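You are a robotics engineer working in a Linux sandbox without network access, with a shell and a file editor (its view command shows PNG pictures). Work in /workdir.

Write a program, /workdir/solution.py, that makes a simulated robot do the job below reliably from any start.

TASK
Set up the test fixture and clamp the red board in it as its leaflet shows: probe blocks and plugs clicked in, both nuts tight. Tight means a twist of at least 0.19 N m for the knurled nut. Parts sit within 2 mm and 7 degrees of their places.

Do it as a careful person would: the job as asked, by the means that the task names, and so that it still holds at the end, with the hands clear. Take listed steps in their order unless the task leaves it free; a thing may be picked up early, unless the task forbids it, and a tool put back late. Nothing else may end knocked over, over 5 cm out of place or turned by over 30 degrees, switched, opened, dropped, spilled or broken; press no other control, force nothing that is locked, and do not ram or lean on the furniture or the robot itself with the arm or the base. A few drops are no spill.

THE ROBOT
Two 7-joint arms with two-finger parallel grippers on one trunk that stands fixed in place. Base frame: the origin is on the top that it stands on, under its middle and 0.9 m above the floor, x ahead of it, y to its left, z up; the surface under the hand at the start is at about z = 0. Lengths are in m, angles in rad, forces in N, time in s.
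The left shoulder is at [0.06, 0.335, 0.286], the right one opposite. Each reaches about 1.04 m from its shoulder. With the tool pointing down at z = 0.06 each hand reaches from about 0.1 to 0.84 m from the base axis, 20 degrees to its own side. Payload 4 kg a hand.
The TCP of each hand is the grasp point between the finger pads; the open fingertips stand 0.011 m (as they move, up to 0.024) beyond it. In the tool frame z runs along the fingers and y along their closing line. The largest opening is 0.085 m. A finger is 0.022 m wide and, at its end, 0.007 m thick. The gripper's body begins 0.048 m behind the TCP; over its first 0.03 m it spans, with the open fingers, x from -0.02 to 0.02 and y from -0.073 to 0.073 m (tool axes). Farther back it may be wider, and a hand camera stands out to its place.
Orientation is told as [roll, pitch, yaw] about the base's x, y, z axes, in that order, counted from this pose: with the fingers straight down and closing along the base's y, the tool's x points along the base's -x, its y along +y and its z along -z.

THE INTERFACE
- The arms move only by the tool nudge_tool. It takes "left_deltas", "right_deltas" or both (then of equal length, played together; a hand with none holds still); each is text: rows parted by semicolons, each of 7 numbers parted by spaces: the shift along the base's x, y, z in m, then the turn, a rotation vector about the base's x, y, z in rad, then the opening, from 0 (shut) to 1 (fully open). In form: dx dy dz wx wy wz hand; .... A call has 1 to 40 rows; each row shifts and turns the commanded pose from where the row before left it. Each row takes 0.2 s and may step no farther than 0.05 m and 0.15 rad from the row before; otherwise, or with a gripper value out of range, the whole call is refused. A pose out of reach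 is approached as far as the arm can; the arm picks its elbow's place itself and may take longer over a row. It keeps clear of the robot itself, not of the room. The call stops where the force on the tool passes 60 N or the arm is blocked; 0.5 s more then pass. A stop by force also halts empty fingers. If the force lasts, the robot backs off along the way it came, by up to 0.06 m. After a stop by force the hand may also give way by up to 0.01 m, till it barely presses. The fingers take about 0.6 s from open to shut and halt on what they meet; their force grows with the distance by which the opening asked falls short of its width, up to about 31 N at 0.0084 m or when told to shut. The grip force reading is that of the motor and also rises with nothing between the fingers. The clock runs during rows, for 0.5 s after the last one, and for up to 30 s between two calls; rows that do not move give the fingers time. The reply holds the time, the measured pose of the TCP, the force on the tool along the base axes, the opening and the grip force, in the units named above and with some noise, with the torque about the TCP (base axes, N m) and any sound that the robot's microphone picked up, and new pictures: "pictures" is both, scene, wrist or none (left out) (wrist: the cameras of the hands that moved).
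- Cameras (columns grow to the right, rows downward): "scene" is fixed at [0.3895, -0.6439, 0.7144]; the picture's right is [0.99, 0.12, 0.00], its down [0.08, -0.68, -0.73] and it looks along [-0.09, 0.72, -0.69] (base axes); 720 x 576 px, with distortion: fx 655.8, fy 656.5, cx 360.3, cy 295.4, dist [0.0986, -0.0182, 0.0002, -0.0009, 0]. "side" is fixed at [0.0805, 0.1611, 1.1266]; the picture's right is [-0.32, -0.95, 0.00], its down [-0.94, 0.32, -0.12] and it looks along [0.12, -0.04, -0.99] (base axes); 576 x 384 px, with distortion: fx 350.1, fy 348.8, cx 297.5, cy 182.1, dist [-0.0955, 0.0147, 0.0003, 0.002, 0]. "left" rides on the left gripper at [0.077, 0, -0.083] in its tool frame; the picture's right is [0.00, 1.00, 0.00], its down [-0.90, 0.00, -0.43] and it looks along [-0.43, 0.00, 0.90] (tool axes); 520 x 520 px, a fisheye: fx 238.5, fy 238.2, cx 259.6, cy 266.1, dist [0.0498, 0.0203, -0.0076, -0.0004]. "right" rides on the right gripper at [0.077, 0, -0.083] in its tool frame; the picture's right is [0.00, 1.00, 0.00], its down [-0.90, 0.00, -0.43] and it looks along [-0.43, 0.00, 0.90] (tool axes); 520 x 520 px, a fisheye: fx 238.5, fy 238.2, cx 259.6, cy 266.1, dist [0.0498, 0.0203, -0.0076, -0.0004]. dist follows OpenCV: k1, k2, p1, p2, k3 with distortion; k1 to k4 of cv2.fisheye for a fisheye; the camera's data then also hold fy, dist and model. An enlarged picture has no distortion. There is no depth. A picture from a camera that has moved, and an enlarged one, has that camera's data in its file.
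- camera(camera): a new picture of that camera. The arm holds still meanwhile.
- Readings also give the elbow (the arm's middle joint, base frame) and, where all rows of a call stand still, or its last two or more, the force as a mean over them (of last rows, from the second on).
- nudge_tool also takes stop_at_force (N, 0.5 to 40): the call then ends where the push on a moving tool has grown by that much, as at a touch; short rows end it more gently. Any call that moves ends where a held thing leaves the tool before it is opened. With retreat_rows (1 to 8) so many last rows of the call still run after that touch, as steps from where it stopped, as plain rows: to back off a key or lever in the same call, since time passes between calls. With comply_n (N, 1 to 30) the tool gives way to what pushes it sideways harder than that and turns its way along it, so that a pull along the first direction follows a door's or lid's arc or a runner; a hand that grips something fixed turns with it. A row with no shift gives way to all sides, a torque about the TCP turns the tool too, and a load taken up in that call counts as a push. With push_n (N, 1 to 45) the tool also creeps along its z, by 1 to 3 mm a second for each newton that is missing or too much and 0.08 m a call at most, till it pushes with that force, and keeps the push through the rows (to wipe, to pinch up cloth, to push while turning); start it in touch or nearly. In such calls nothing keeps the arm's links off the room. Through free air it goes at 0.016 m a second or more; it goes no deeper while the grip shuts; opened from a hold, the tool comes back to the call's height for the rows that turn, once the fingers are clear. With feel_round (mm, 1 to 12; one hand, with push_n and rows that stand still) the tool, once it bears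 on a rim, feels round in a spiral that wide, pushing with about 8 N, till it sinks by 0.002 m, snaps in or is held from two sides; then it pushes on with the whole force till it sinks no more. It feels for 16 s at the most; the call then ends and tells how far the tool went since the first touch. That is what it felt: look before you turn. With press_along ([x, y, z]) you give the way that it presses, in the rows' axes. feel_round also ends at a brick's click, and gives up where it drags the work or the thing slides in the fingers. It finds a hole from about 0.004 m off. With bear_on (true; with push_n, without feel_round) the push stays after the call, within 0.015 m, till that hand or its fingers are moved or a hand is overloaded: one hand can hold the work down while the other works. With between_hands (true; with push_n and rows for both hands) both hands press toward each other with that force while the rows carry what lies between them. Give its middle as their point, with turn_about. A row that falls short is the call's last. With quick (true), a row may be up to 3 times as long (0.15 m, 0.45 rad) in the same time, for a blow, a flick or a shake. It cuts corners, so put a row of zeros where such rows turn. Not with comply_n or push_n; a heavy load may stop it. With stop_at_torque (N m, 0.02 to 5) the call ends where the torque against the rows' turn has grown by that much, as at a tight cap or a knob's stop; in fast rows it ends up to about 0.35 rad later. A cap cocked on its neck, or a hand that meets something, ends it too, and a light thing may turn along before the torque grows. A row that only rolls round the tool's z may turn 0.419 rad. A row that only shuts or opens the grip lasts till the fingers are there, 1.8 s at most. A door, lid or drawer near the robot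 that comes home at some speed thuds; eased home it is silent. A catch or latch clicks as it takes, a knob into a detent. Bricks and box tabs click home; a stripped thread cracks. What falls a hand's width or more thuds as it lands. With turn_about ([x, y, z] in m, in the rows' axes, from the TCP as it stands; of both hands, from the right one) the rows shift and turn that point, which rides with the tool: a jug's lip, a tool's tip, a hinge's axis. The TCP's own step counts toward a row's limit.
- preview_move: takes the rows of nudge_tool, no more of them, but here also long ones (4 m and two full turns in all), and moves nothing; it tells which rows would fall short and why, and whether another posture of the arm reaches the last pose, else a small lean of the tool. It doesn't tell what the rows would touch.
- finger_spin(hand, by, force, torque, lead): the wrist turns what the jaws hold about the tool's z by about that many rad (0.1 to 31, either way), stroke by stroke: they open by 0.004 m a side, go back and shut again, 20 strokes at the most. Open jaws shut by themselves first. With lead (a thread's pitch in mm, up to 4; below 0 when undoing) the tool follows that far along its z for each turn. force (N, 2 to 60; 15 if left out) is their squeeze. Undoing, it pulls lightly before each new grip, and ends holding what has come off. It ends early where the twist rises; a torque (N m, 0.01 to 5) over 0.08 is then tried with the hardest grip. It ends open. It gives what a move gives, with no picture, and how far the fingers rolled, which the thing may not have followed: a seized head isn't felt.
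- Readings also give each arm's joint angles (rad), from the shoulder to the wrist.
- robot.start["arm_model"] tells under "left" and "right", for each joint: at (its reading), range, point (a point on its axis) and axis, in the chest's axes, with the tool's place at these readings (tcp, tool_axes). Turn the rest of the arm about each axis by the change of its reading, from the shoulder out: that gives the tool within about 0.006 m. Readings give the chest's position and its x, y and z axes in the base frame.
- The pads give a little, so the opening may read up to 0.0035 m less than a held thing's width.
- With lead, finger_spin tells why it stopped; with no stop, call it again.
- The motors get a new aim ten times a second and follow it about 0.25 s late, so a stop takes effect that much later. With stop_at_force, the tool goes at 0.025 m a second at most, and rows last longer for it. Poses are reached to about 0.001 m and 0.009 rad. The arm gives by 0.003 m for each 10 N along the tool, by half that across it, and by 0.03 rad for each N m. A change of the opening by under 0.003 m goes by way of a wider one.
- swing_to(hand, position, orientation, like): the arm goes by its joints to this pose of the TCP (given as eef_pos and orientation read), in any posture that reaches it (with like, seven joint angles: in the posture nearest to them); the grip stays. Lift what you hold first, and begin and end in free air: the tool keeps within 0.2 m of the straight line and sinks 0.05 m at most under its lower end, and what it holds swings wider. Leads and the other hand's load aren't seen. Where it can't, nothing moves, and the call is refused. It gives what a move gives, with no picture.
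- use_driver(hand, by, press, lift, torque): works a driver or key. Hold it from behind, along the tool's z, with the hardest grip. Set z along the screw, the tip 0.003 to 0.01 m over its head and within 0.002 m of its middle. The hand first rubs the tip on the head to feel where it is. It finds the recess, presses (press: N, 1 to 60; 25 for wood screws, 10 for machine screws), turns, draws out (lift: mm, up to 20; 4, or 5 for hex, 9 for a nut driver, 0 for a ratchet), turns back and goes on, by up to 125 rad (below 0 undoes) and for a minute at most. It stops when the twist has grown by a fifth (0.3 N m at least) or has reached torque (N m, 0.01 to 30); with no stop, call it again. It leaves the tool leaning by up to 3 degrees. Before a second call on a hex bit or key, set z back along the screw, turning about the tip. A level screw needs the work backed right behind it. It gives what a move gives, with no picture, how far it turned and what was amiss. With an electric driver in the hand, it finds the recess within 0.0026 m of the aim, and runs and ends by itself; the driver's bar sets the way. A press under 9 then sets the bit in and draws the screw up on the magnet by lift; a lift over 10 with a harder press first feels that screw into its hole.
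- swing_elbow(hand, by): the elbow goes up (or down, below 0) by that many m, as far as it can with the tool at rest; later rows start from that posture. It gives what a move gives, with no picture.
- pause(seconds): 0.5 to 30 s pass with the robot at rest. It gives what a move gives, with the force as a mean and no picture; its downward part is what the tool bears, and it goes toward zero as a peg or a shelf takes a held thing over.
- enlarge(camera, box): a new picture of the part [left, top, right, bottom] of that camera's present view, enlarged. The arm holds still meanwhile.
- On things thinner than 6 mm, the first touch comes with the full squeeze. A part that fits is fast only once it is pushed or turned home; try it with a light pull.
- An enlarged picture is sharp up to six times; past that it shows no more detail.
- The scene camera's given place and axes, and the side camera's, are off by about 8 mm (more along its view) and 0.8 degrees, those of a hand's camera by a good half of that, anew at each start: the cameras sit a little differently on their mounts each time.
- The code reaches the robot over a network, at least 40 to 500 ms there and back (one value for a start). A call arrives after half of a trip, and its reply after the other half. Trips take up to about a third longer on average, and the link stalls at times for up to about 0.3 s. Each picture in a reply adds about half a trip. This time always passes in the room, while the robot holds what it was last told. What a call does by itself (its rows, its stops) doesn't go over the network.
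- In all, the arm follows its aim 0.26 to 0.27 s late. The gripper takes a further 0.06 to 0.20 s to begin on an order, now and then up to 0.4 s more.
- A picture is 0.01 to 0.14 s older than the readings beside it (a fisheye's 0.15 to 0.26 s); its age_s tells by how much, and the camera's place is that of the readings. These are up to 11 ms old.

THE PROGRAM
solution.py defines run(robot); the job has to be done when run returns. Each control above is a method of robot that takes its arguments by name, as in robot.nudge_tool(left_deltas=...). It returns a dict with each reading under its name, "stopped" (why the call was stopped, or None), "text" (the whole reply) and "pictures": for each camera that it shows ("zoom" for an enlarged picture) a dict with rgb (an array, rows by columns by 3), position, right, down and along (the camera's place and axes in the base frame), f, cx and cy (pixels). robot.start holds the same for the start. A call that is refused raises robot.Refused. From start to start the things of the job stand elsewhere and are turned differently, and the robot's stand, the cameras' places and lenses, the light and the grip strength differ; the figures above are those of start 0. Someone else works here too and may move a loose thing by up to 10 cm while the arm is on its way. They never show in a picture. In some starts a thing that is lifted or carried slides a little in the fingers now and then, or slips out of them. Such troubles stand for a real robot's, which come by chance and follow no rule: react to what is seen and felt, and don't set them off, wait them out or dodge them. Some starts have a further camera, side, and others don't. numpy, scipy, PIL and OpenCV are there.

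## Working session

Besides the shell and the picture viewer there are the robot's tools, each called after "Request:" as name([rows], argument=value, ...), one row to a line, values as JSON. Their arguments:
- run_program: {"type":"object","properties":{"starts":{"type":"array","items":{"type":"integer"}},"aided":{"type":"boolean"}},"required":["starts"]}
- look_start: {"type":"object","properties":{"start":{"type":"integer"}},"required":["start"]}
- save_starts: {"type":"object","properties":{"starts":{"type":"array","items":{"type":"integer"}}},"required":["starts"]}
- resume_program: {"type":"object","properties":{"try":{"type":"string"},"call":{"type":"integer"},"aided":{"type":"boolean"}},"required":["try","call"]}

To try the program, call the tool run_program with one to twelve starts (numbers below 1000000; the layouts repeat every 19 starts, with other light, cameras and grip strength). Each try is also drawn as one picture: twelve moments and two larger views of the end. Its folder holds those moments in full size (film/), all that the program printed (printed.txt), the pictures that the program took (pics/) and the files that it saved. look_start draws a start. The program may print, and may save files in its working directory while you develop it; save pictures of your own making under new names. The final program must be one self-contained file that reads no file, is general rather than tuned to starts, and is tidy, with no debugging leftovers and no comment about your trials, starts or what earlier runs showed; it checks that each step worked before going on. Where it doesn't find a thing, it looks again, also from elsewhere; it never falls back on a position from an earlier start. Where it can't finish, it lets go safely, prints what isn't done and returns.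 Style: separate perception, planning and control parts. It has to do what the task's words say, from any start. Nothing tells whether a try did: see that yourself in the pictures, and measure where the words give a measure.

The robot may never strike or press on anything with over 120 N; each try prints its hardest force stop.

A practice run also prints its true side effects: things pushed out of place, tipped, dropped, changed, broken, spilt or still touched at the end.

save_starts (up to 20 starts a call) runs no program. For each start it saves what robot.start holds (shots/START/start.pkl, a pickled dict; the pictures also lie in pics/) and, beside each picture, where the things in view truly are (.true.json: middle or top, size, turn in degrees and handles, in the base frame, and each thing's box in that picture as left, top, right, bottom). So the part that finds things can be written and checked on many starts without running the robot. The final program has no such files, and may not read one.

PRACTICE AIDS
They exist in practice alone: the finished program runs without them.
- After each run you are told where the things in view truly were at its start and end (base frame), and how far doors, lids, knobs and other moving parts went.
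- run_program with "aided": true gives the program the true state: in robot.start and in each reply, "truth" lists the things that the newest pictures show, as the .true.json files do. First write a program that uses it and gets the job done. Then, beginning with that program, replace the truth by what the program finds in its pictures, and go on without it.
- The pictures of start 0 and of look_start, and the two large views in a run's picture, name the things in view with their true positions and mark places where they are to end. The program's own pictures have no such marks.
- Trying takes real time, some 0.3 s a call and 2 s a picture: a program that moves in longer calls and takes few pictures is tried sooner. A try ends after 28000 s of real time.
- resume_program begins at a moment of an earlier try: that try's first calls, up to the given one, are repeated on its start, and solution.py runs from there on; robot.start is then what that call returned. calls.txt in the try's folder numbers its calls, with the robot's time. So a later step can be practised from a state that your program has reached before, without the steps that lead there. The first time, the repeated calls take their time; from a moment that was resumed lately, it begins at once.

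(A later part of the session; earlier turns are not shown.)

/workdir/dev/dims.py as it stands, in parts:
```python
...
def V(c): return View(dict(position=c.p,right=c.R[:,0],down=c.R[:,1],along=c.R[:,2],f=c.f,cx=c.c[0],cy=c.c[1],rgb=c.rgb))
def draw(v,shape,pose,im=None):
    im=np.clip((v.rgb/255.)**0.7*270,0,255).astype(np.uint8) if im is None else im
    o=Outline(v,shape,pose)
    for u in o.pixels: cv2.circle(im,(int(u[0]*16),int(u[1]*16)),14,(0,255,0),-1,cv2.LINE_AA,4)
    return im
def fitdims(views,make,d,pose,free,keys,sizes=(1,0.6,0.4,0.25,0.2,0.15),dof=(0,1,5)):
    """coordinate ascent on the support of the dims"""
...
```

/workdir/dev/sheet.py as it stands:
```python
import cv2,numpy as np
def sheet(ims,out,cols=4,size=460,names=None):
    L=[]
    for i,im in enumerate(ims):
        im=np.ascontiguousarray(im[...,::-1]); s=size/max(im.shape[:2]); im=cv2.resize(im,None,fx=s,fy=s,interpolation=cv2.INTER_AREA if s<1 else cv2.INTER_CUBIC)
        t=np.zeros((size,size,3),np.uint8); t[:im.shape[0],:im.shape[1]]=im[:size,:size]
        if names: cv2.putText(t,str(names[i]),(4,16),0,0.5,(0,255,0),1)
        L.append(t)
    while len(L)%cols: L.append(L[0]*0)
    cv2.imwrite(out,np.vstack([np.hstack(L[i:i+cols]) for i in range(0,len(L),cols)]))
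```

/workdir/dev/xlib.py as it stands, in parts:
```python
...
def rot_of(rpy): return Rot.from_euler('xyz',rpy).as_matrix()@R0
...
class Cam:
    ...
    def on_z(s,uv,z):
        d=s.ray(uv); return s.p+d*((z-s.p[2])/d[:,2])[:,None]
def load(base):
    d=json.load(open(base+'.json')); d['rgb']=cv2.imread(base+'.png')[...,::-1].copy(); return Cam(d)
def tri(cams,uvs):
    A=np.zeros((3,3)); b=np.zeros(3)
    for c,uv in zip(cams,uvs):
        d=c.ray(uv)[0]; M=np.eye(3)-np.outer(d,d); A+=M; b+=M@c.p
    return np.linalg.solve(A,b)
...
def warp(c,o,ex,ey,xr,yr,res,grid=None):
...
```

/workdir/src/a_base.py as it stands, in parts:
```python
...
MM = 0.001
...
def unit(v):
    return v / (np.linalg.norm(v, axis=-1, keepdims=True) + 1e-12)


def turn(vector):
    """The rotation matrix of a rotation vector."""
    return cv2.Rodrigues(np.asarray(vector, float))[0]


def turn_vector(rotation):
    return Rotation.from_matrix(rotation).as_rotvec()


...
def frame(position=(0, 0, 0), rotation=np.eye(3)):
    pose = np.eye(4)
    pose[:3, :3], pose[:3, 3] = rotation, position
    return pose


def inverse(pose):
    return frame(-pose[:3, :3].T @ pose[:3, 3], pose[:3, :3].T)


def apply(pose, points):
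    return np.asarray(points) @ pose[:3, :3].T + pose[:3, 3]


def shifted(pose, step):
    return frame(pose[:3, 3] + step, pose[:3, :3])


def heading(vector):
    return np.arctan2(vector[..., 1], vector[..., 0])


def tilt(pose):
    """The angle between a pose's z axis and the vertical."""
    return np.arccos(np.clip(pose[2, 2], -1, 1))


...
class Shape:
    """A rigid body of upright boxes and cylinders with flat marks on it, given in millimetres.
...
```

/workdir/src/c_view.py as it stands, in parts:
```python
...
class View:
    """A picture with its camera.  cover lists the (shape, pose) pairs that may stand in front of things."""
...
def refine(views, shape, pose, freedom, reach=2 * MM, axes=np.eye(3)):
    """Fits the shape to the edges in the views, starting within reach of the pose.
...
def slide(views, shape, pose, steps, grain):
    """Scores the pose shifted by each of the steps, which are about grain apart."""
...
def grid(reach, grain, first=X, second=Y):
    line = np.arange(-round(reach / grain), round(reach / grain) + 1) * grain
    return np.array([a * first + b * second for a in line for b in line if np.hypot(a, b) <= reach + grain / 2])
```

View /workdir/pics/a.png

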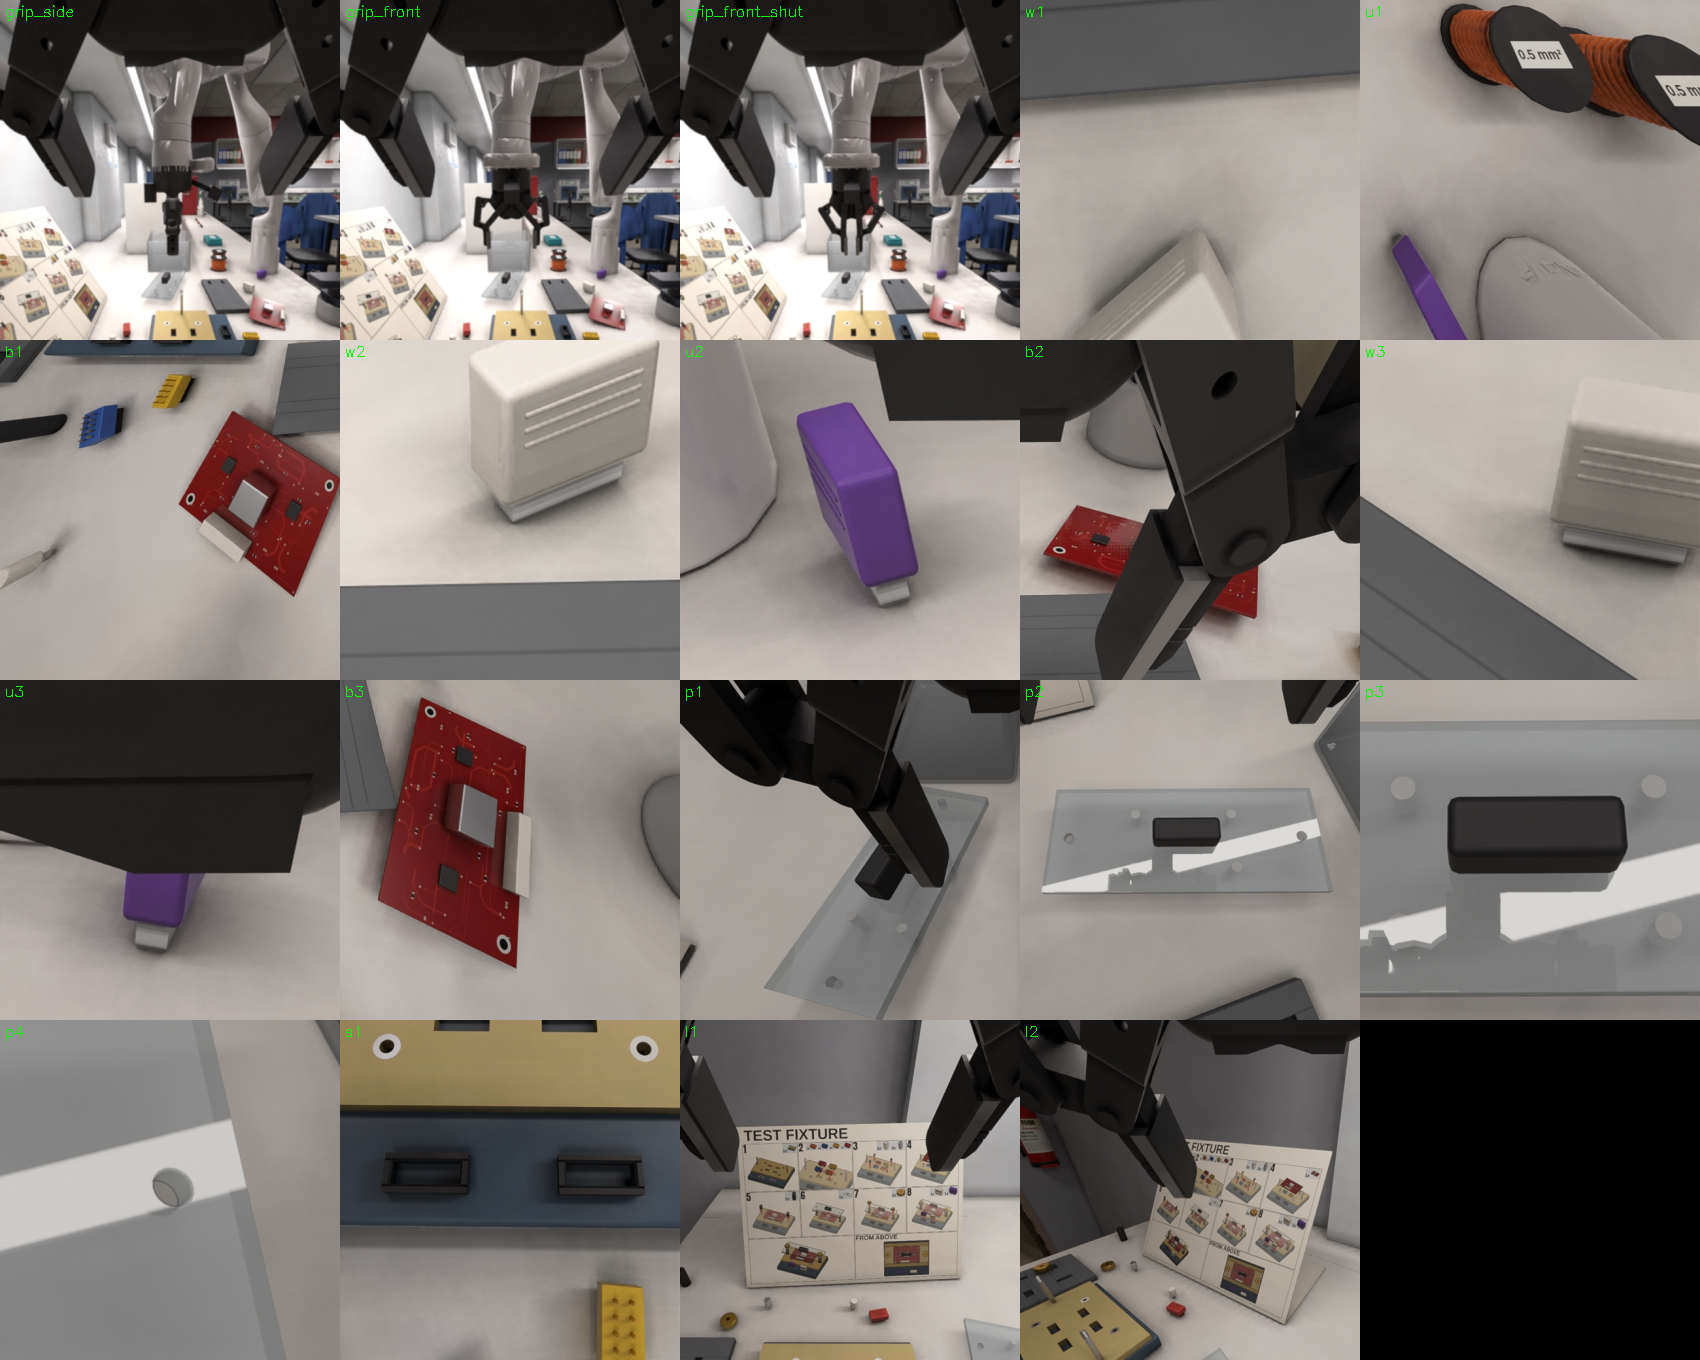

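```bash
cd /workdir; cat > dev/t1.py <<'E'
exec(open('/workdir/dev/dims.py').read())
from xlib import warp,tri
log=pickle.load(open('dev/all0.pkl','rb'))
ims=[]
# gripper: tool frame x = -base x (yaw 0)
ims.append(warp(log['grip_side'],[0.40,0.05,0.2],[-1,0,0],[0,0,1],(-120,120),(-40,340),0.5,20))
ims.append(warp(log['grip_front'],[0.40,0.05,0.2],[-1,0,0],[0,0,1],(-120,120),(-40,340),0.5,20))
ims.append(warp(log['grip_front_shut'],[0.40,0.05,0.2],[-1,0,0],[0,0,1],(-120,120),(-40,340),0.5,20))
cv2.imwrite('pics/b.png',np.hstack(ims)[...,::-1])
def px(x,y): return 519-np.array([x%340,y%340])*520/340
for a,b in ((px(1242+1020-1020+0*0-0,0),0),): pass
l1,l2=log['l1'],log['l2']
print('BR',tri([l1,l2],[px(961,1279),px(1286,1324)]),'BL',tri([l1,l2],[px(745,1288),px(1143,1268)]))
print(l1.on_z([px(961,1279),px(745,1288)],0.003))
E
python3 dev/t1.py; python3 -c "
import cv2
im=cv2.imread('runs/006_start0/film.png'); print(im.shape)
im=cv2.imread('runs/006_start0/film/'+sorted(__import__('os').listdir('runs/006_start0/film'))[-1]); print(im.shape); cv2.imwrite('pics/c.png',im)"
```

```text
BR [ 0.58831309 -0.11867076  0.002089  ] BL [ 0.57055222  0.31187593 -0.02749135]
[[ 0.58460169 -0.11746811  0.003     ]
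 [ 0.56509317  0.30565193  0.003     ]]
(1000, 1280, 3)
(400, 640, 3)
```

View /workdir/pics/b.png

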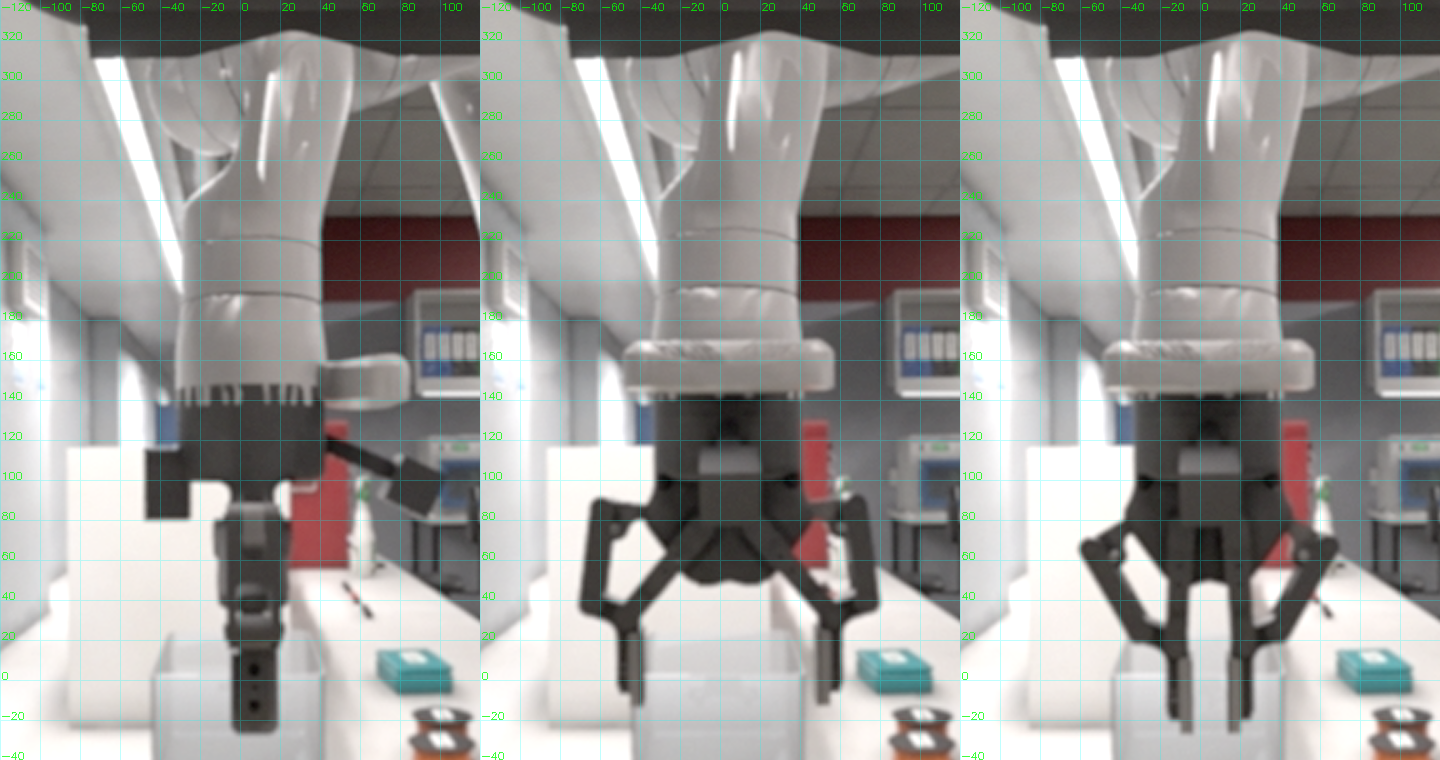

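View /workdir/runs/006_start0/film.png

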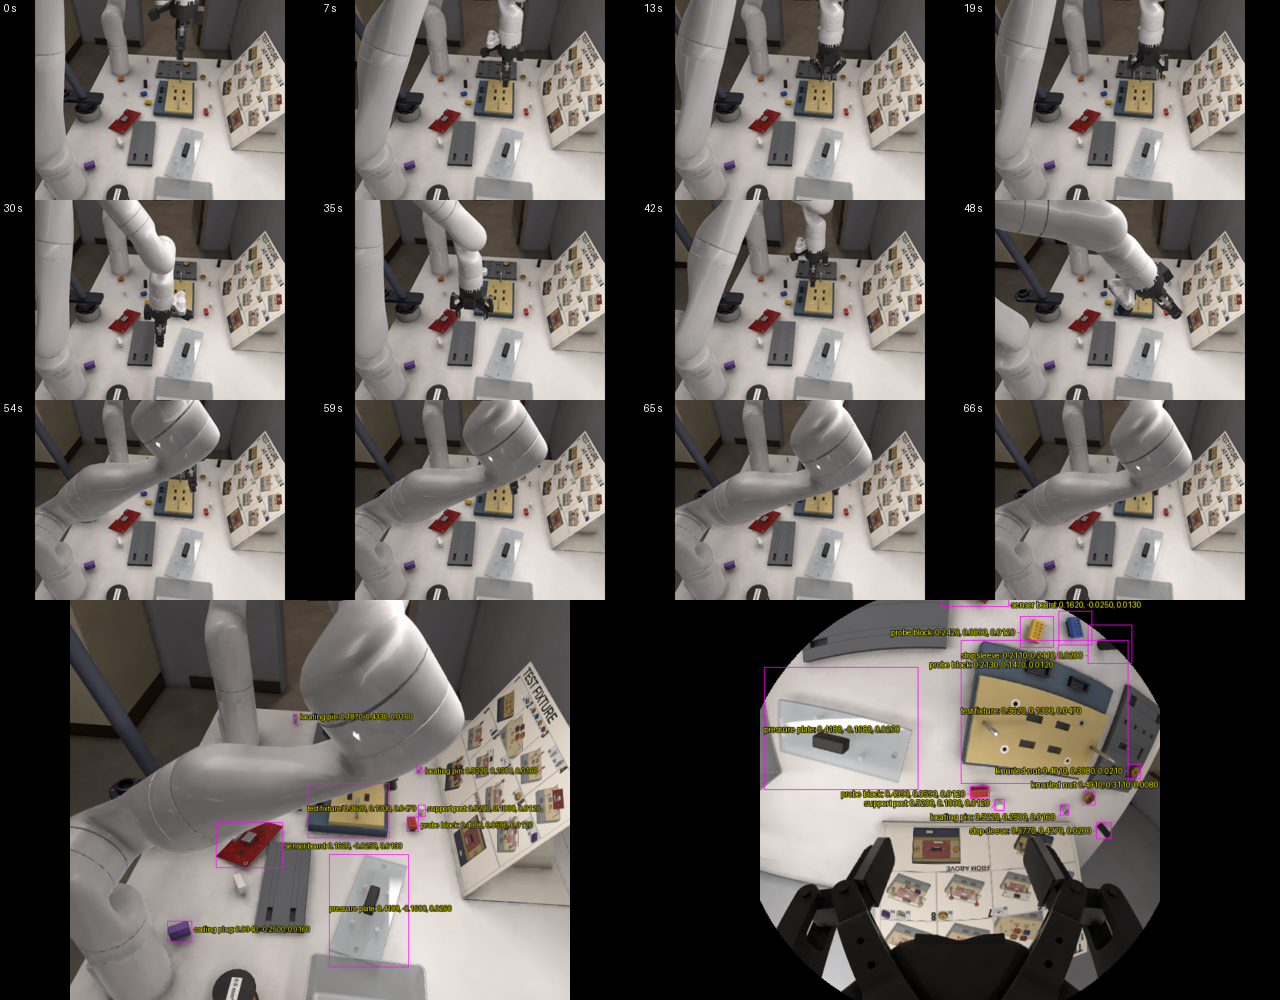

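```bash
cd /workdir; cat > dev/t1.py <<'E'
exec(open('/workdir/dev/dims.py').read())
log=pickle.load(open('dev/all0.pkl','rb'))
ims=[]
def job(name,keys,make,d,pos,yaw,free=(.002,.002,.0003,1e-6,1e-6,.05),R=None,sizes=(1,0.6,0.4,0.25,0.15),fix=()):
    vs=[V(log[k]) for k in keys]
    pose=frame(pos,turn([0,0,np.radians(yaw)]) if R is None else R)
    pose=refine(vs,make(d),pose,free,reach=4*MM).pose
    d,f=fitdims(vs,make,d,pose,free,[k for k in d if k not in fix],sizes=sizes)
    print(name,{k:float(v) for k,v in d.items()},np.round(f.pose[:3,3]*1000,1),np.round(np.degrees([heading(f.pose[:3,0]),tilt(f.pose)]),1),round(f.score,2))
    for v in vs[:3]: ims.append(draw(v,make(d),f.pose)[::-1,::-1])
    return f
z0=-0.0003
job('post',['post','post_top','post_a'],lambda d:Shape(rounds=[(0,0,d['a'],d['b'],d['r0']),(0,0,d['b'],d['c'],d['r'])],pitch=1),dict(a=1.5,b=8.5,c=24.8,r0=2.9,r=6),[.5202,.1009,z0],0)
job('pin',['pin','pin_top','pin_a'],lambda d:Shape(rounds=[(0,0,d['a'],d['b'],d['r0']),(0,0,d['b'],d['c'],d['r']),(0,0,d['c'],d['t'],d['r1'])],pitch=1),dict(a=1.5,b=8.5,c=24.8,r0=2.9,r=6,t=29.5,r1=1.9),[.5219,.2511,z0],0)
job('nut',['nut','nut_top','nut_a'],lambda d:Shape(rounds=[(0,0,0,d['b'],d['r0']),(0,0,d['b'],d['c'],d['r'])],circles=[(0,0,d['c'],d['h'])],pitch=1),dict(b=4,c=15,r0=7,r=13,h=3.3),[.4913,.3119,z0],0)
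job('sleeve',['sleeve','sleeve_top'],lambda d:Shape(rounds=[(0,0,0,d['c'],d['r'])],circles=[(0,0,d['c'],d['h'])],pitch=1),dict(c=39.5,r=9,h=3.5),[.2111,.2118,z0],0)
job('block',['red_a','red2_b','red_top','red'],lambda d:Shape(boxes=[(0,0,0,d['b'],d['l0'],d['w0']),(0,0,d['b'],d['c'],d['l'],d['w'])],pitch=1),dict(b=7,c=19,l0=24,w0=10,l=30,w=16),[.499,.060,z0],-79)
job('plug',['u2','u1'],lambda d:Shape(boxes=[(0,0,0,d['b'],d['l0'],d['w0']),(0,0,d['b'],d['c'],d['l'],d['w'])],pitch=1),dict(b=8,c=31,l0=26,w0=8,l=34,w=14),[.094,-.249,z0],29)
sheet(ims,'pics/a.png',6,300)
from xlib import warp
R=turn([0,0,np.radians(-104)]); o=np.array([.418,-.167,0])
a=warp(log['plate_top'],o+[0,0,.032],R[:,0],R[:,1],(-115,115),(-50,50),0.2,10)
b=warp(log['plate_side'],o,R[:,0],Z,(-115,115),(-20,80),0.2,10)
cv2.imwrite('pics/b.png',np.vstack([a,b])[...,::-1])
E
python3 dev/t1.py
```

```text
post {'a': -0.21, 'b': 9.94, 'c': 24.0, 'r0': 2.64, 'r': 5.96} [521.9 100.7  -2. ] [-0.  0.] 0.62
pin {'a': 2.48, 'b': 8.9, 'c': 23.94, 'r0': 2.98, 'r': 6.0, 't': 29.58, 'r1': 1.9} [523.9 251.1  -1.2] [0. 0.] 0.6
nut {'b': 5.65, 'c': 15.04, 'r0': 5.48, 'r': 13.04, 'h': 2.84} [492.1 311.9  -0.7] [0. 0.] 0.68
sleeve {'c': 39.5, 'r': 8.75, 'h': 3.42} [211.  211.8  -0.5] [0.1 0. ] 0.84
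block {'b': 7.64, 'c': 18.87, 'l0': 23.9, 'w0': 10.12, 'l': 29.7, 'w': 15.82} [500.3  60.   -0. ] [-79.7   0. ] 0.61
plug {'b': 8.36, 'c': 30.44, 'l0': 27.91, 'w0': 6.62, 'l': 34.16, 'w': 14.46} [  92.7 -248.3   -1.6] [27.9  0. ] 0.7
```

View /workdir/pics/a.png

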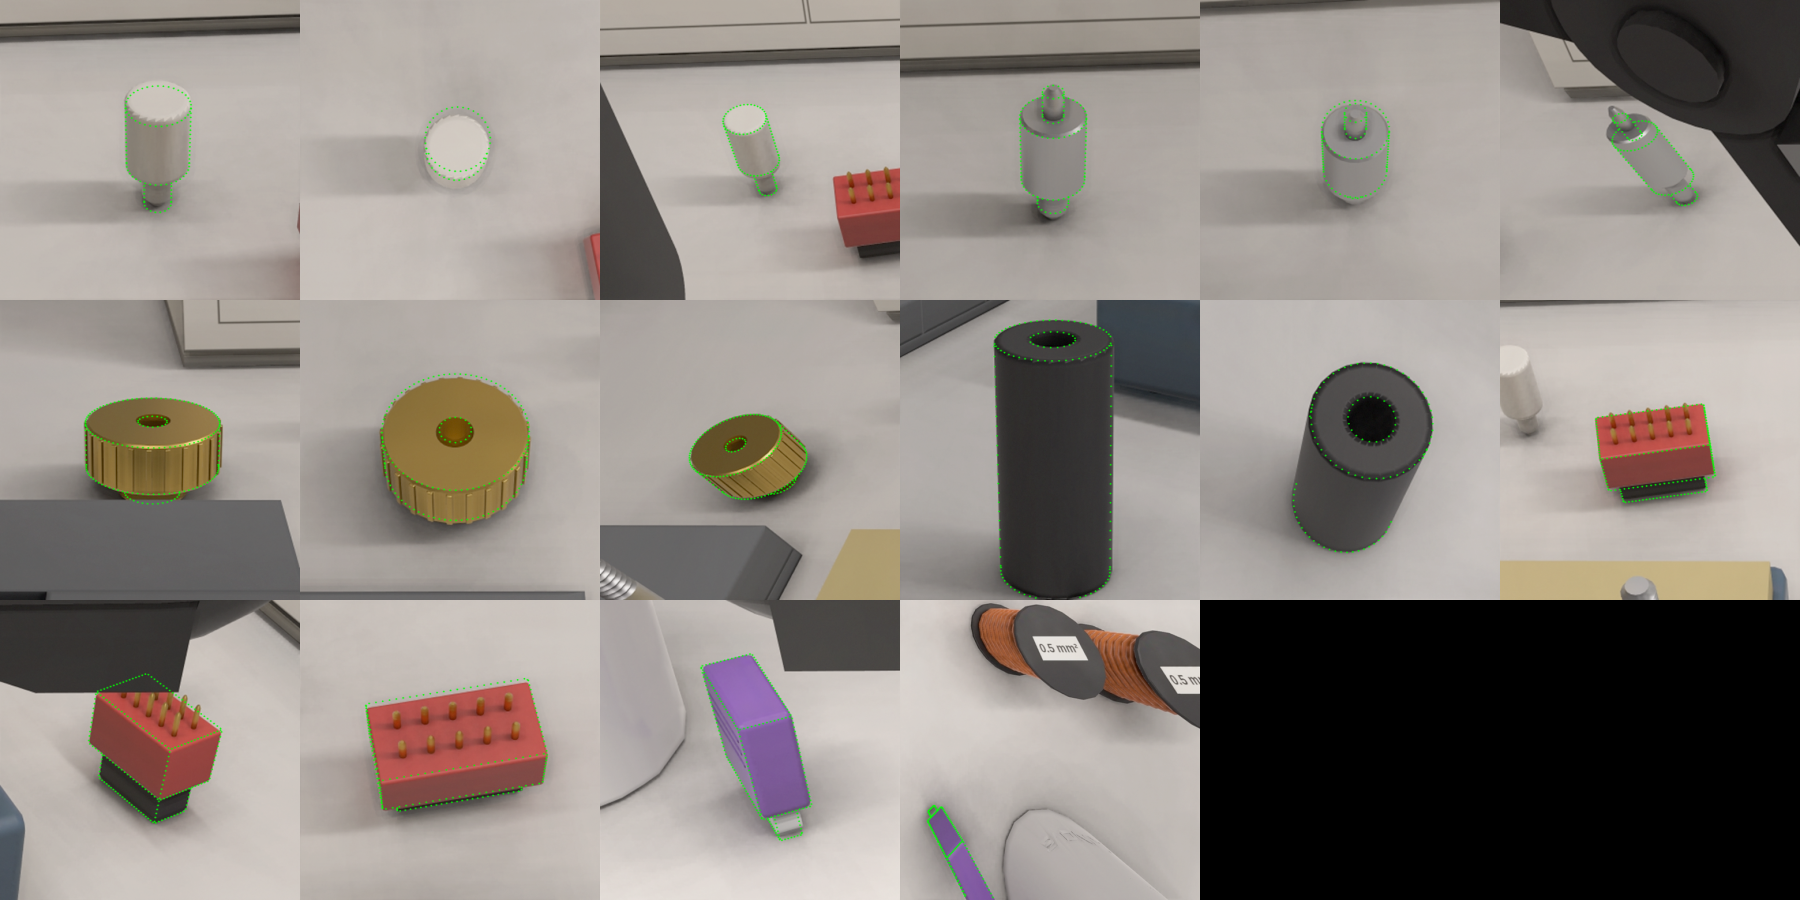

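View /workdir/pics/b.png

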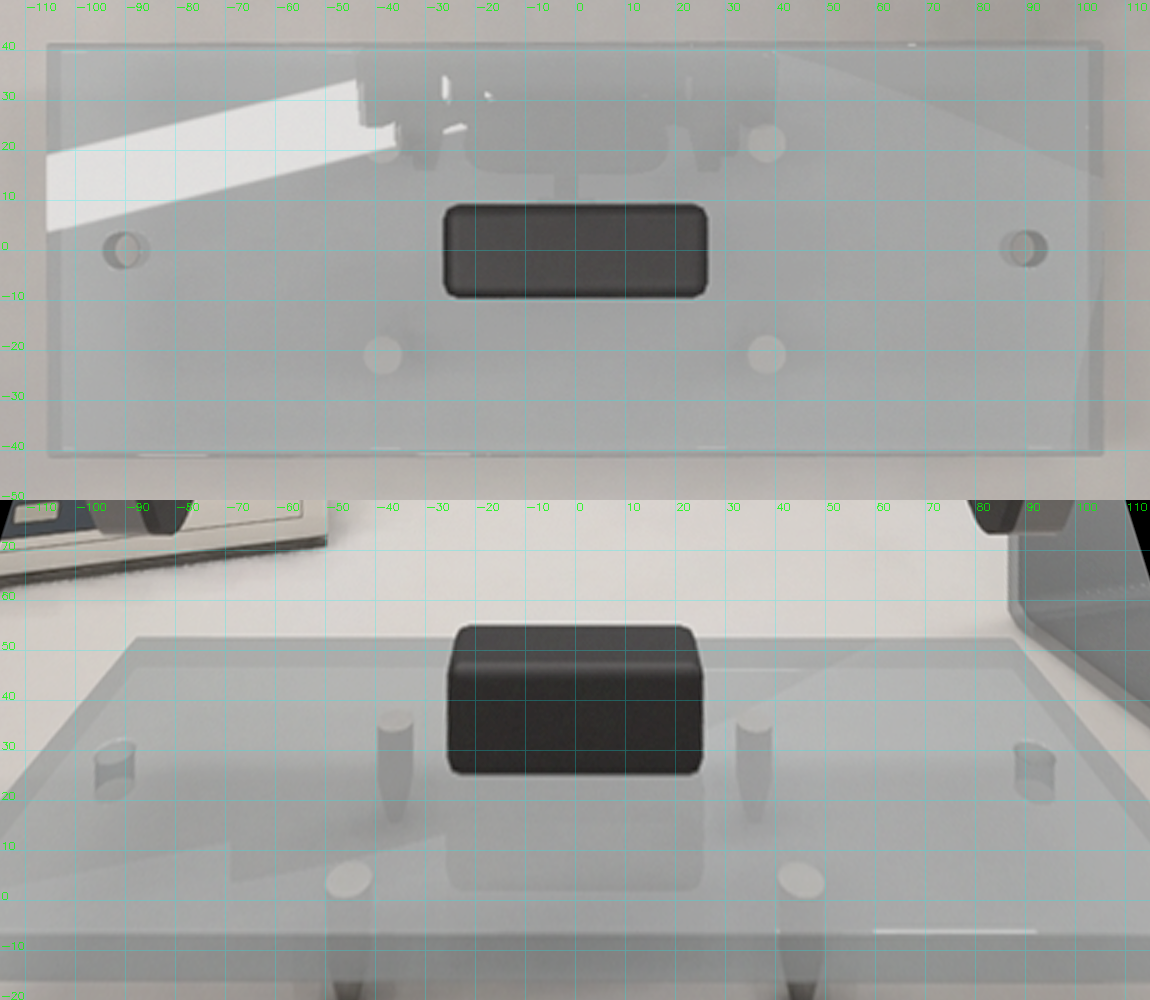

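```bash
cd /workdir; cat > dev/t1.py <<'E'
exec(open('/workdir/dev/dims.py').read())
a=[cv2.imread(f'runs/00{i}_start0/pics/000_right.png').astype(float) for i in (2,4,5,6)]
print([np.abs(x-a[0]).mean().round(2) for x in a])
import json
for i in (2,4,5,6): print(open(f'runs/00{i}_start0/pics/000_right.json').read()[:200])
def fx():
    return Shape(boxes=[(0,0,0,24,219.5,169.5),(0,18,24,35.8,214,116)],rounds=[(s*92,18,36,93.5,3) for s in(-1,1)],circles=[(a*56,18+b*32,35.9,r) for a in(-1,1) for b in(-1,1) for r in (3,6.05)],
      oblongs=[(a*24,18+b*19,35.8,24.5,10.5) for a in(-1,1) for b in(-1,1)],pitch=3)
import copy
x=np.array([0.14,0.55,6.28,-2.91,4.86,3.05])*1e-3
def fix(c):
    d=copy.copy(c); d.p=c.p+c.R@x[:3]; d.R=c.R@turn(x[3:6]); return d
pose=frame([0.3623,0.1309,0],turn([0,0,-np.pi/2-0.0038]))
for f,pre in (('runs/004_start0/log.pkl',('cal','stud','sock')),('runs/006_start0/log.pkl',('s1',)),('dev/raw5.pkl',('cal',))):
    log=pickle.load(open(f,'rb'))
    for k in log:
        if k.startswith(pre):
            r=refine([V(fix(log[k]))],fx(),pose,[.003,.003,.003,1e-6,1e-6,.01],reach=5*MM); print(f[5:8],k,np.round((r.pose[:3,3]-pose[:3,3])*1000,2),round(r.score,2),end=' | ')
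    print()
E
python3 dev/t1.py
```

```text
[np.float64(0.0), np.float64(0.0), np.float64(0.0), np.float64(0.0)]
{"position": [0.2985, -0.0225, 0.4401], "right": [0.0016, 1.0, 0.0003], "down": [0.9021, -0.0015, 0.4315], "along": [0.4315, -0.0004, -0.9021], "f": 238.5, "cx": 259.6, "cy": 266.1, "fy": 238.2, "dist
{"position": [0.2985, -0.0225, 0.4401], "right": [0.0016, 1.0, 0.0003], "down": [0.9021, -0.0015, 0.4315], "along": [0.4315, -0.0004, -0.9021], "f": 238.5, "cx": 259.6, "cy": 266.1, "fy": 238.2, "dist
{"position": [0.2985, -0.0225, 0.4401], "right": [0.0016, 1.0, 0.0003], "down": [0.9021, -0.0015, 0.4315], "along": [0.4315, -0.0004, -0.9021], "f": 238.5, "cx": 259.6, "cy": 266.1, "fy": 238.2, "dist
{"position": [0.2985, -0.0225, 0.4401], "right": [0.0016, 1.0, 0.0003], "down": [0.9021, -0.0015, 0.4315], "along": [0.4315, -0.0004, -0.9021], "f": 238.5, "cx": 259.6, "cy": 266.1, "fy": 238.2, "dist
004 cal0 [ 0.03  0.05 -0.56] 0.87 | 004 cal1 [ 0.2  -0.06 -0.64] 0.78 | 004 cal2 [0.29 0.37 0.01] 0.9 | 004 cal3 [-0.07  0.04 -0.96] 0.91 | 004 cal4 [ 0.11  0.76 -0.34] 0.91 | 004 cal5 [-0.88  0.34 -0.8 ] 0.91 | 004 cal6 [ 0.21  0.38 -0.68] 0.88 | 004 cal7 [ 0.62 -0.11 -0.75] 0.74 | 004 cal8 [ 0.11 -0.32 -0.28] 0.91 | 004 sock [ 0.34 -0.02 -0.75] 0.81 | 004 sock2 [ 3.   -0.01 -4.55] 0.68 | 004 stud [ 0.77  0.08 -0.22] 0.83 | 004 stud2 [ 0.36  0.14 -0.  ] 0.81 | 
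006 s1 [ 0.2  -0.02 -0.54] 0.83 | 
aw5 cal0 [-0.15  0.07 -0.3 ] 0.9 | aw5 cal1 [ 0.12  0.28 -0.32] 0.81 | aw5 cal2 [ 0.33 -0.04 -0.54] 0.89 | aw5 cal3 [-0.05  0.07 -0.27] 0.88 | aw5 cal4 [ 0.13 -0.13 -0.51] 0.93 | aw5 cal5 [-0.05  0.1  -0.5 ] 0.93 | aw5 cal6 [-0.18 -0.16 -0.39] 0.92 | aw5 cal7 [-0.07  0.08 -0.5 ] 0.89 | aw5 cal8 [-0.23  0.06 -0.57] 0.82 | aw5 cal9 [-0.15  0.17 -0.2 ] 0.89 | aw5 cal10 [ 0.23  0.24 -0.51] 0.89 | aw5 cal11 [ 0.   -0.12 -0.78] 0.94 | aw5 cal12 [ 0.23  0.15 -0.38] 0.87 | aw5 cal13 [-0.03  0.01 -0.03] 0.82 | 
```

```bash
cd /workdir; cat > dev/t1.py <<'E'
exec(open('/workdir/dev/dims.py').read())
log=pickle.load(open('dev/all0.pkl','rb'))
S={'post':(Shape(rounds=[(0,0,2,8.5,2.9),(0,0,8.5,24.6,6)],pitch=1),[.5202,.1009],0,['post','post_top','post_a']),
'pin':(Shape(rounds=[(0,0,2,8.5,2.9),(0,0,8.5,24.6,6),(0,0,24.6,29.5,1.9)],pitch=1),[.5219,.2511],0,['pin','pin_top','pin_a']),
'nut':(Shape(rounds=[(0,0,0,4.5,6.5),(0,0,4.5,14.8,13)],circles=[(0,0,15,3.3)],pitch=1),[.4913,.3119],0,['nut','nut_top','nut_a']),
'red':(Shape(boxes=[(0,0,0,7.6,24,10),(0,0,7.6,18.9,29.7,15.8)],pitch=1),[.4995,.060],-79,['red','red_top','red_a','red2_b'])}
for n,(s,p,yaw,ks) in S.items():
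    for k in ks:
        v=V(log[k]); pose=frame([*p,-0.0003],turn([0,0,np.radians(yaw)]))
        st=grid(0.004,0.0004); sc=slide([v],s,pose,st,0.0004); pose=shifted(pose,st[np.argmax(sc)])
        f=refine([v],s,pose,[.002,.002,1e-6,1e-6,1e-6,.05],reach=1*MM)
        d=unit(pose[:3,3]-v.eye)
        print(k,np.round(f.pose[:3,3]*1000,1),round(f.score,2),'offaxis',np.round(np.degrees(np.arccos(d@v.pose[:3,2]))),'f',v.focal[0],v.centre)
E
python3 dev/t1.py
```

```text
post [ 5.203e+02  1.009e+02 -3.000e-01] 0.69 offaxis 2.0 f 1939.8 [281.1 227.6]
post_top [ 5.202e+02  1.010e+02 -3.000e-01] 0.74 offaxis 1.0 f 1939.8 [289.  252.4]
post_a [ 5.19e+02  9.96e+01 -3.00e-01] 0.57 offaxis 27.0 f 1939.8 [-338.4 -598.4]
pin [ 5.221e+02  2.510e+02 -3.000e-01] 0.73 offaxis 3.0 f 1939.8 [281.1 260.8]
pin_top [ 5.222e+02  2.511e+02 -3.000e-01] 0.73 offaxis 2.0 f 1939.8 [281.6 227.6]
pin_a [ 5.248e+02  2.520e+02 -3.000e-01] 0.64 offaxis 40.0 f 1939.8 [-1251.2  -634.6]
nut [ 4.924e+02  3.119e+02 -3.000e-01] 0.68 offaxis 5.0 f 1939.8 [297.4 342.5]
nut_top [ 4.912e+02  3.120e+02 -3.000e-01] 0.79 offaxis 1.0 f 1939.8 [272.7 236. ]
nut_a [ 4.925e+02  3.115e+02 -3.000e-01] 0.62 offaxis 46.0 f 1717.4 [-1442.7  -382.1]
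red [ 5.001e+02  5.980e+01 -3.000e-01] 0.43 offaxis 5.0 f 1939.8 [289.5 326.7]
red_top [ 4.998e+02  5.990e+01 -3.000e-01] 0.78 offaxis 1.0 f 1939.8 [289.5 236. ]
red_a [ 5.014e+02  6.030e+01 -3.000e-01] 0.79 offaxis 22.0 f 1939.8 [-103.7 -503.8]
red2_b [ 5.006e+02  6.040e+01 -3.000e-01] 0.63 offaxis 38.0 f 1758.9 [  712.9 -1100.4]
```

```bash
cd /workdir; cat > dev/t1.py <<'E'
exec(open('/workdir/dev/dims.py').read())
from xlib import warp
log=pickle.load(open('dev/all0.pkl','rb'))
ims=[]
def job(name,keys,make,d,pose,free=(.002,.002,.0003,1e-6,1e-6,.05),sizes=(1.5,1,0.6,0.4,0.25,0.15),fix=()):
    vs=[V(log[k]) for k in keys]
    pose=refine(vs,make(d),pose,free,reach=8*MM).pose
    d,f=fitdims(vs,make,d,pose,free,[k for k in d if k not in fix],sizes=sizes)
    print(name,{k:float(v) for k,v in d.items()},np.round(f.pose[:3,3]*1000,1),np.round(np.degrees([heading(f.pose[:3,0]),tilt(f.pose)]),1),round(f.score,2))
    for v in vs[:4]: ims.append(draw(v,make(d),f.pose)[::-1,::-1])
    return f
R=turn([0,0,np.radians(-114)])@turn([np.radians(8),0,0])@turn([0,np.radians(-3),0])
bk=['board_top','board_side','b3','b1']
b0=Shape(boxes=[(0,0,0,1.6,128,80)],circles=[(s*56,s*32,1.6,r) for s in(-1,1) for r in(2.2,4.2)],pitch=2)
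f=refine([V(log[k]) for k in bk],b0,frame([.163,-.024,.007],R),[.005,.005,.005,.1,.1,.1],reach=12*MM); print(f.score)
T=f.pose
a=warp(log['board_top'],apply(T,[0,0,.0016]),T[:3,0],T[:3,1],(-70,70),(-45,45),0.14,10)
cv2.imwrite('pics/b.png',a[...,::-1])
job('board',bk,lambda d:Shape(boxes=[(0,0,0,1.6,d['L'],d['W']),(d['cx'],d['cy'],1.6,d['cz'],d['cl'],d['cw']),(d['kx'],d['ky'],1.6,d['kz'],d['kl'],d['kw']),(d['ax'],d['ay'],1.6,3,11,11),(d['bx'],d['by'],1.6,3,11,11)],circles=[(s*d['hx'],s*d['hy'],1.6,r) for s in(-1,1) for r in(d['r0'],d['r1'])],pitch=2),
 dict(L=128,W=80,cx=0,cy=0,cz=13.6,cl=26,cw=20,kx=-8,ky=-33,kz=8.5,kl=44,kw=6,ax=-38,ay=2,bx=36,by=2,hx=56,hy=32,r0=2.2,r1=4.2),T,free=[.003,.003,.003,.05,.05,.05])
job('plate',['p2','plate_side','p3','plate_top'],lambda d:Shape(panes=[(0,0,d['a'],d['b'],d['L'],d['W'])],boxes=[(0,0,d['b'],d['c'],d['l'],d['w'])],circles=[(s*92,0,z,d['h']) for s in(-1,1) for z in (d['a'],d['b'])]+[(s*d['fx'],t*d['fy'],d['a'],d['fr']) for s in(-1,1) for t in(-1,1)],pitch=2),
 dict(a=22,b=30,c=52,L=214,W=84,l=48,w=17,h=3.8,fx=40,fy=22,fr=4),frame([.418,-.166,0],turn([0,0,np.radians(-104)])))
sheet(ims,'pics/a.png',4,450)
E
python3 dev/t1.py
```

```text
0.6528388147257537
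board {'L': 127.64, 'W': 79.7, 'cx': 0.22, 'cy': 0.18, 'cz': 14.35, 'cl': 26.45, 'cw': 20.57, 'kx': -8.0, 'ky': -32.55, 'kz': 9.48, 'kl': 43.8, 'kw': 6.8, 'ax': -37.66, 'ay': 4.1, 'bx': 36.15, 'by': 4.1, 'hx': 56.0, 'hy': 31.96, 'r0': 2.24, 'r1': 4.2} [163.5 -24.    6.3] [-113.8    9.4] 0.66
plate {'a': 22.52, 'b': 30.12, 'c': 51.16, 'L': 213.67, 'W': 83.7, 'l': 48.78, 'w': 16.26, 'h': 3.56, 'fx': 39.92, 'fy': 21.96, 'fr': 3.94} [ 418.1 -166.7   -0.7] [-104.    0.] 0.71
```

View /workdir/pics/a.png

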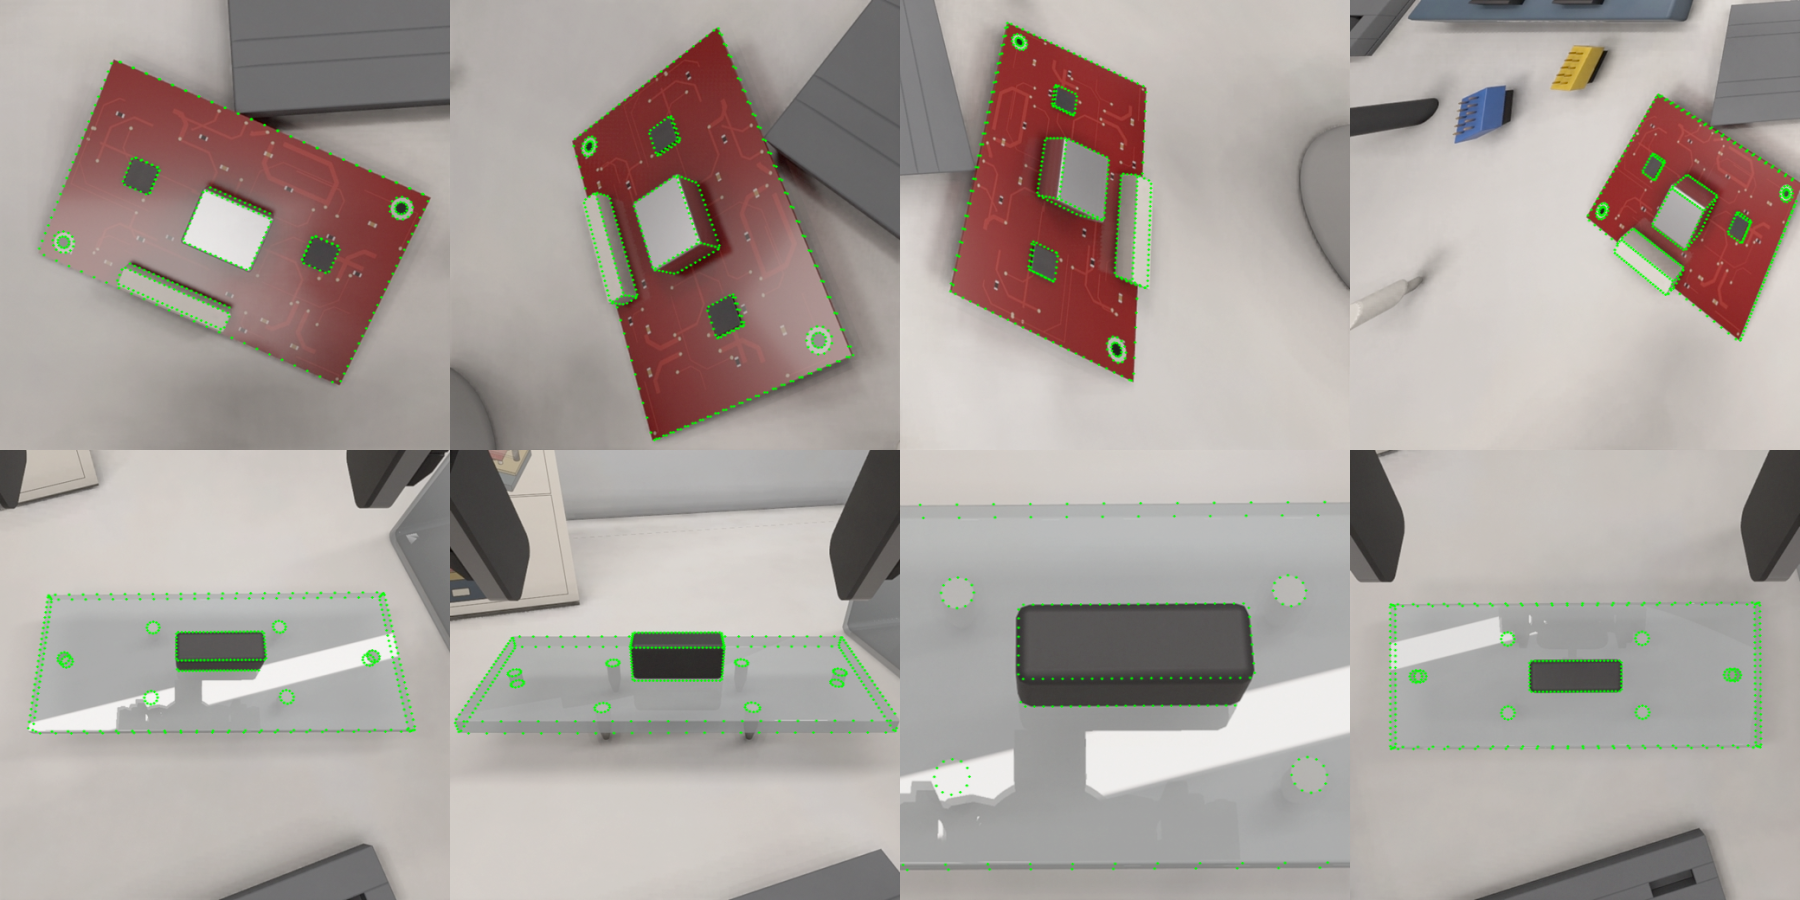

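```bash
cd /workdir
cat > dev/t1.py <<'E'
exec(open('/workdir/dev/dims.py').read())
from xlib import warp,tri,load
log=pickle.load(open('dev/all0.pkl','rb'))
vs=[V(log[k]) for k in ('l1','l2')]
def mk(d): return Shape(panes=[(0,d['H']/2,-1,0,d['W'],d['H'])],pitch=5)
best=None
for tl in (50,55,60,65):
  for H in (300,320,340):
    for W in (430,450):
      R=turn([0,0,-np.pi/2+0.04])@turn([np.radians(tl),0,0])
      f=refine(vs,mk(dict(H=H,W=W)),frame([0.577,0.10,0.003],R),[.01,.01,.001,.03,.03,.03],reach=30*MM)
      if best is None or f.score>best[0].score: best=(f,H,W)
f,H,W=best
d,f=fitdims(vs,mk,dict(H=H,W=W),f.pose,[.01,.01,.002,.03,.03,.03],['H','W'],sizes=(8,5,3,2,1,0.5))
print(d,f,np.degrees(tilt(f.pose)))
T=f.pose
a=warp(log['l1'],T[:3,3],T[:3,0],T[:3,1],(-240,240),(-20,360),0.5,20)
cv2.imwrite('pics/b.png',a[...,::-1])
import glob,json
from xlib import rot_of
for s in range(0,8):
    d=pickle.load(open(f'shots/{s}/start.pkl','rb'))
    for h in ('left','right'):
        T=frame(d[h+'_eef_pos'],rot_of(d[h+'_orientation'])); C=inverse(T)@View(d['pictures'][h]).given
        m=d['arm_model'][h]
        print(s,h,np.round(C[:3,3]*1000,1),np.round(turn_vector(C[:3,:3])*1000,1),np.round((np.array(m['tcp'])+d['chest position']-T[:3,3])*1000,1),end=' | ')
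    print()
E
python3 dev/t1.py
```

```text
{'H': np.float64(300.45), 'W': np.float64(426.55)} Fit(pose=array([[ 0.04292101,  0.49367105, -0.8685889 ,  0.57692702],
       [-0.99907267,  0.02416914, -0.03563205,  0.09560629],
       [ 0.00340254,  0.8693128 ,  0.49425062,  0.00423328],
       [ 0.        ,  0.        ,  0.        ,  1.        ]]), score=np.float64(0.6240221962479424), count=392) 60.37965254307599
0 left [ 76.4   0.2 -83.4] [-349.8 -350.2 1543.4] [-0.1  0.   0.1] | 0 right [ 76.9   1.3 -82.4] [-349.9 -350.  1543.9] [ 0.2  0.1 -0.1] | 
1 left [ 76.5   0.4 -83.1] [-349.3 -347.9 1542.9] [-0.2  0.   0. ] | 1 right [ 77.2   0.5 -82.6] [-348.5 -347.3 1541.2] [ 0.  -0.3 -0. ] | 
2 left [ 77.1  -0.3 -83.1] [-348.6 -350.8 1542.8] [0.  0.2 0.1] | 2 right [ 76.5  -0.6 -82.7] [-349.2 -351.1 1543.1] [0.  0.  0.2] | 
3 left [ 77.1   0.6 -83.3] [-349.4 -348.8 1543.9] [0.1 0.2 0.3] | 3 right [ 77.7  -0.2 -82.2] [-349.6 -348.8 1544. ] [0.1 0.1 0. ] | 
4 left [ 77.3   0.7 -83.1] [-348.2 -349.6 1540.6] [-0.4  0.4  0.1] | 4 right [ 77.6  -0.1 -82.1] [-348.  -349.2 1540.5] [ 0.   0.1 -0.3] | 
5 left [ 77.4   0.4 -83.7] [-348.  -349.2 1543.8] [-0.1 -0.1  0.3] | 5 right [ 77.9  -0.7 -82.6] [-348.  -349.2 1543.8] [-0.4 -0.2  0. ] | 
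6 left [ 76.5  -0.4 -82.9] [-350.7 -348.8 1542.8] [-0.1 -0.1  0. ] | 6 right [ 76.4  -0.1 -82.5] [-349.6 -347.8 1542.5] [-0.3 -0.2  0. ] | 
7 left [ 77.    0.1 -83.5] [-349.4 -347.7 1541.8] [ 0.  -0.1 -0.1] | 7 right [ 77.1  -0.3 -83.2] [-348.8 -348.4 1541. ] [-0.1  0.1  0.1] | 
```

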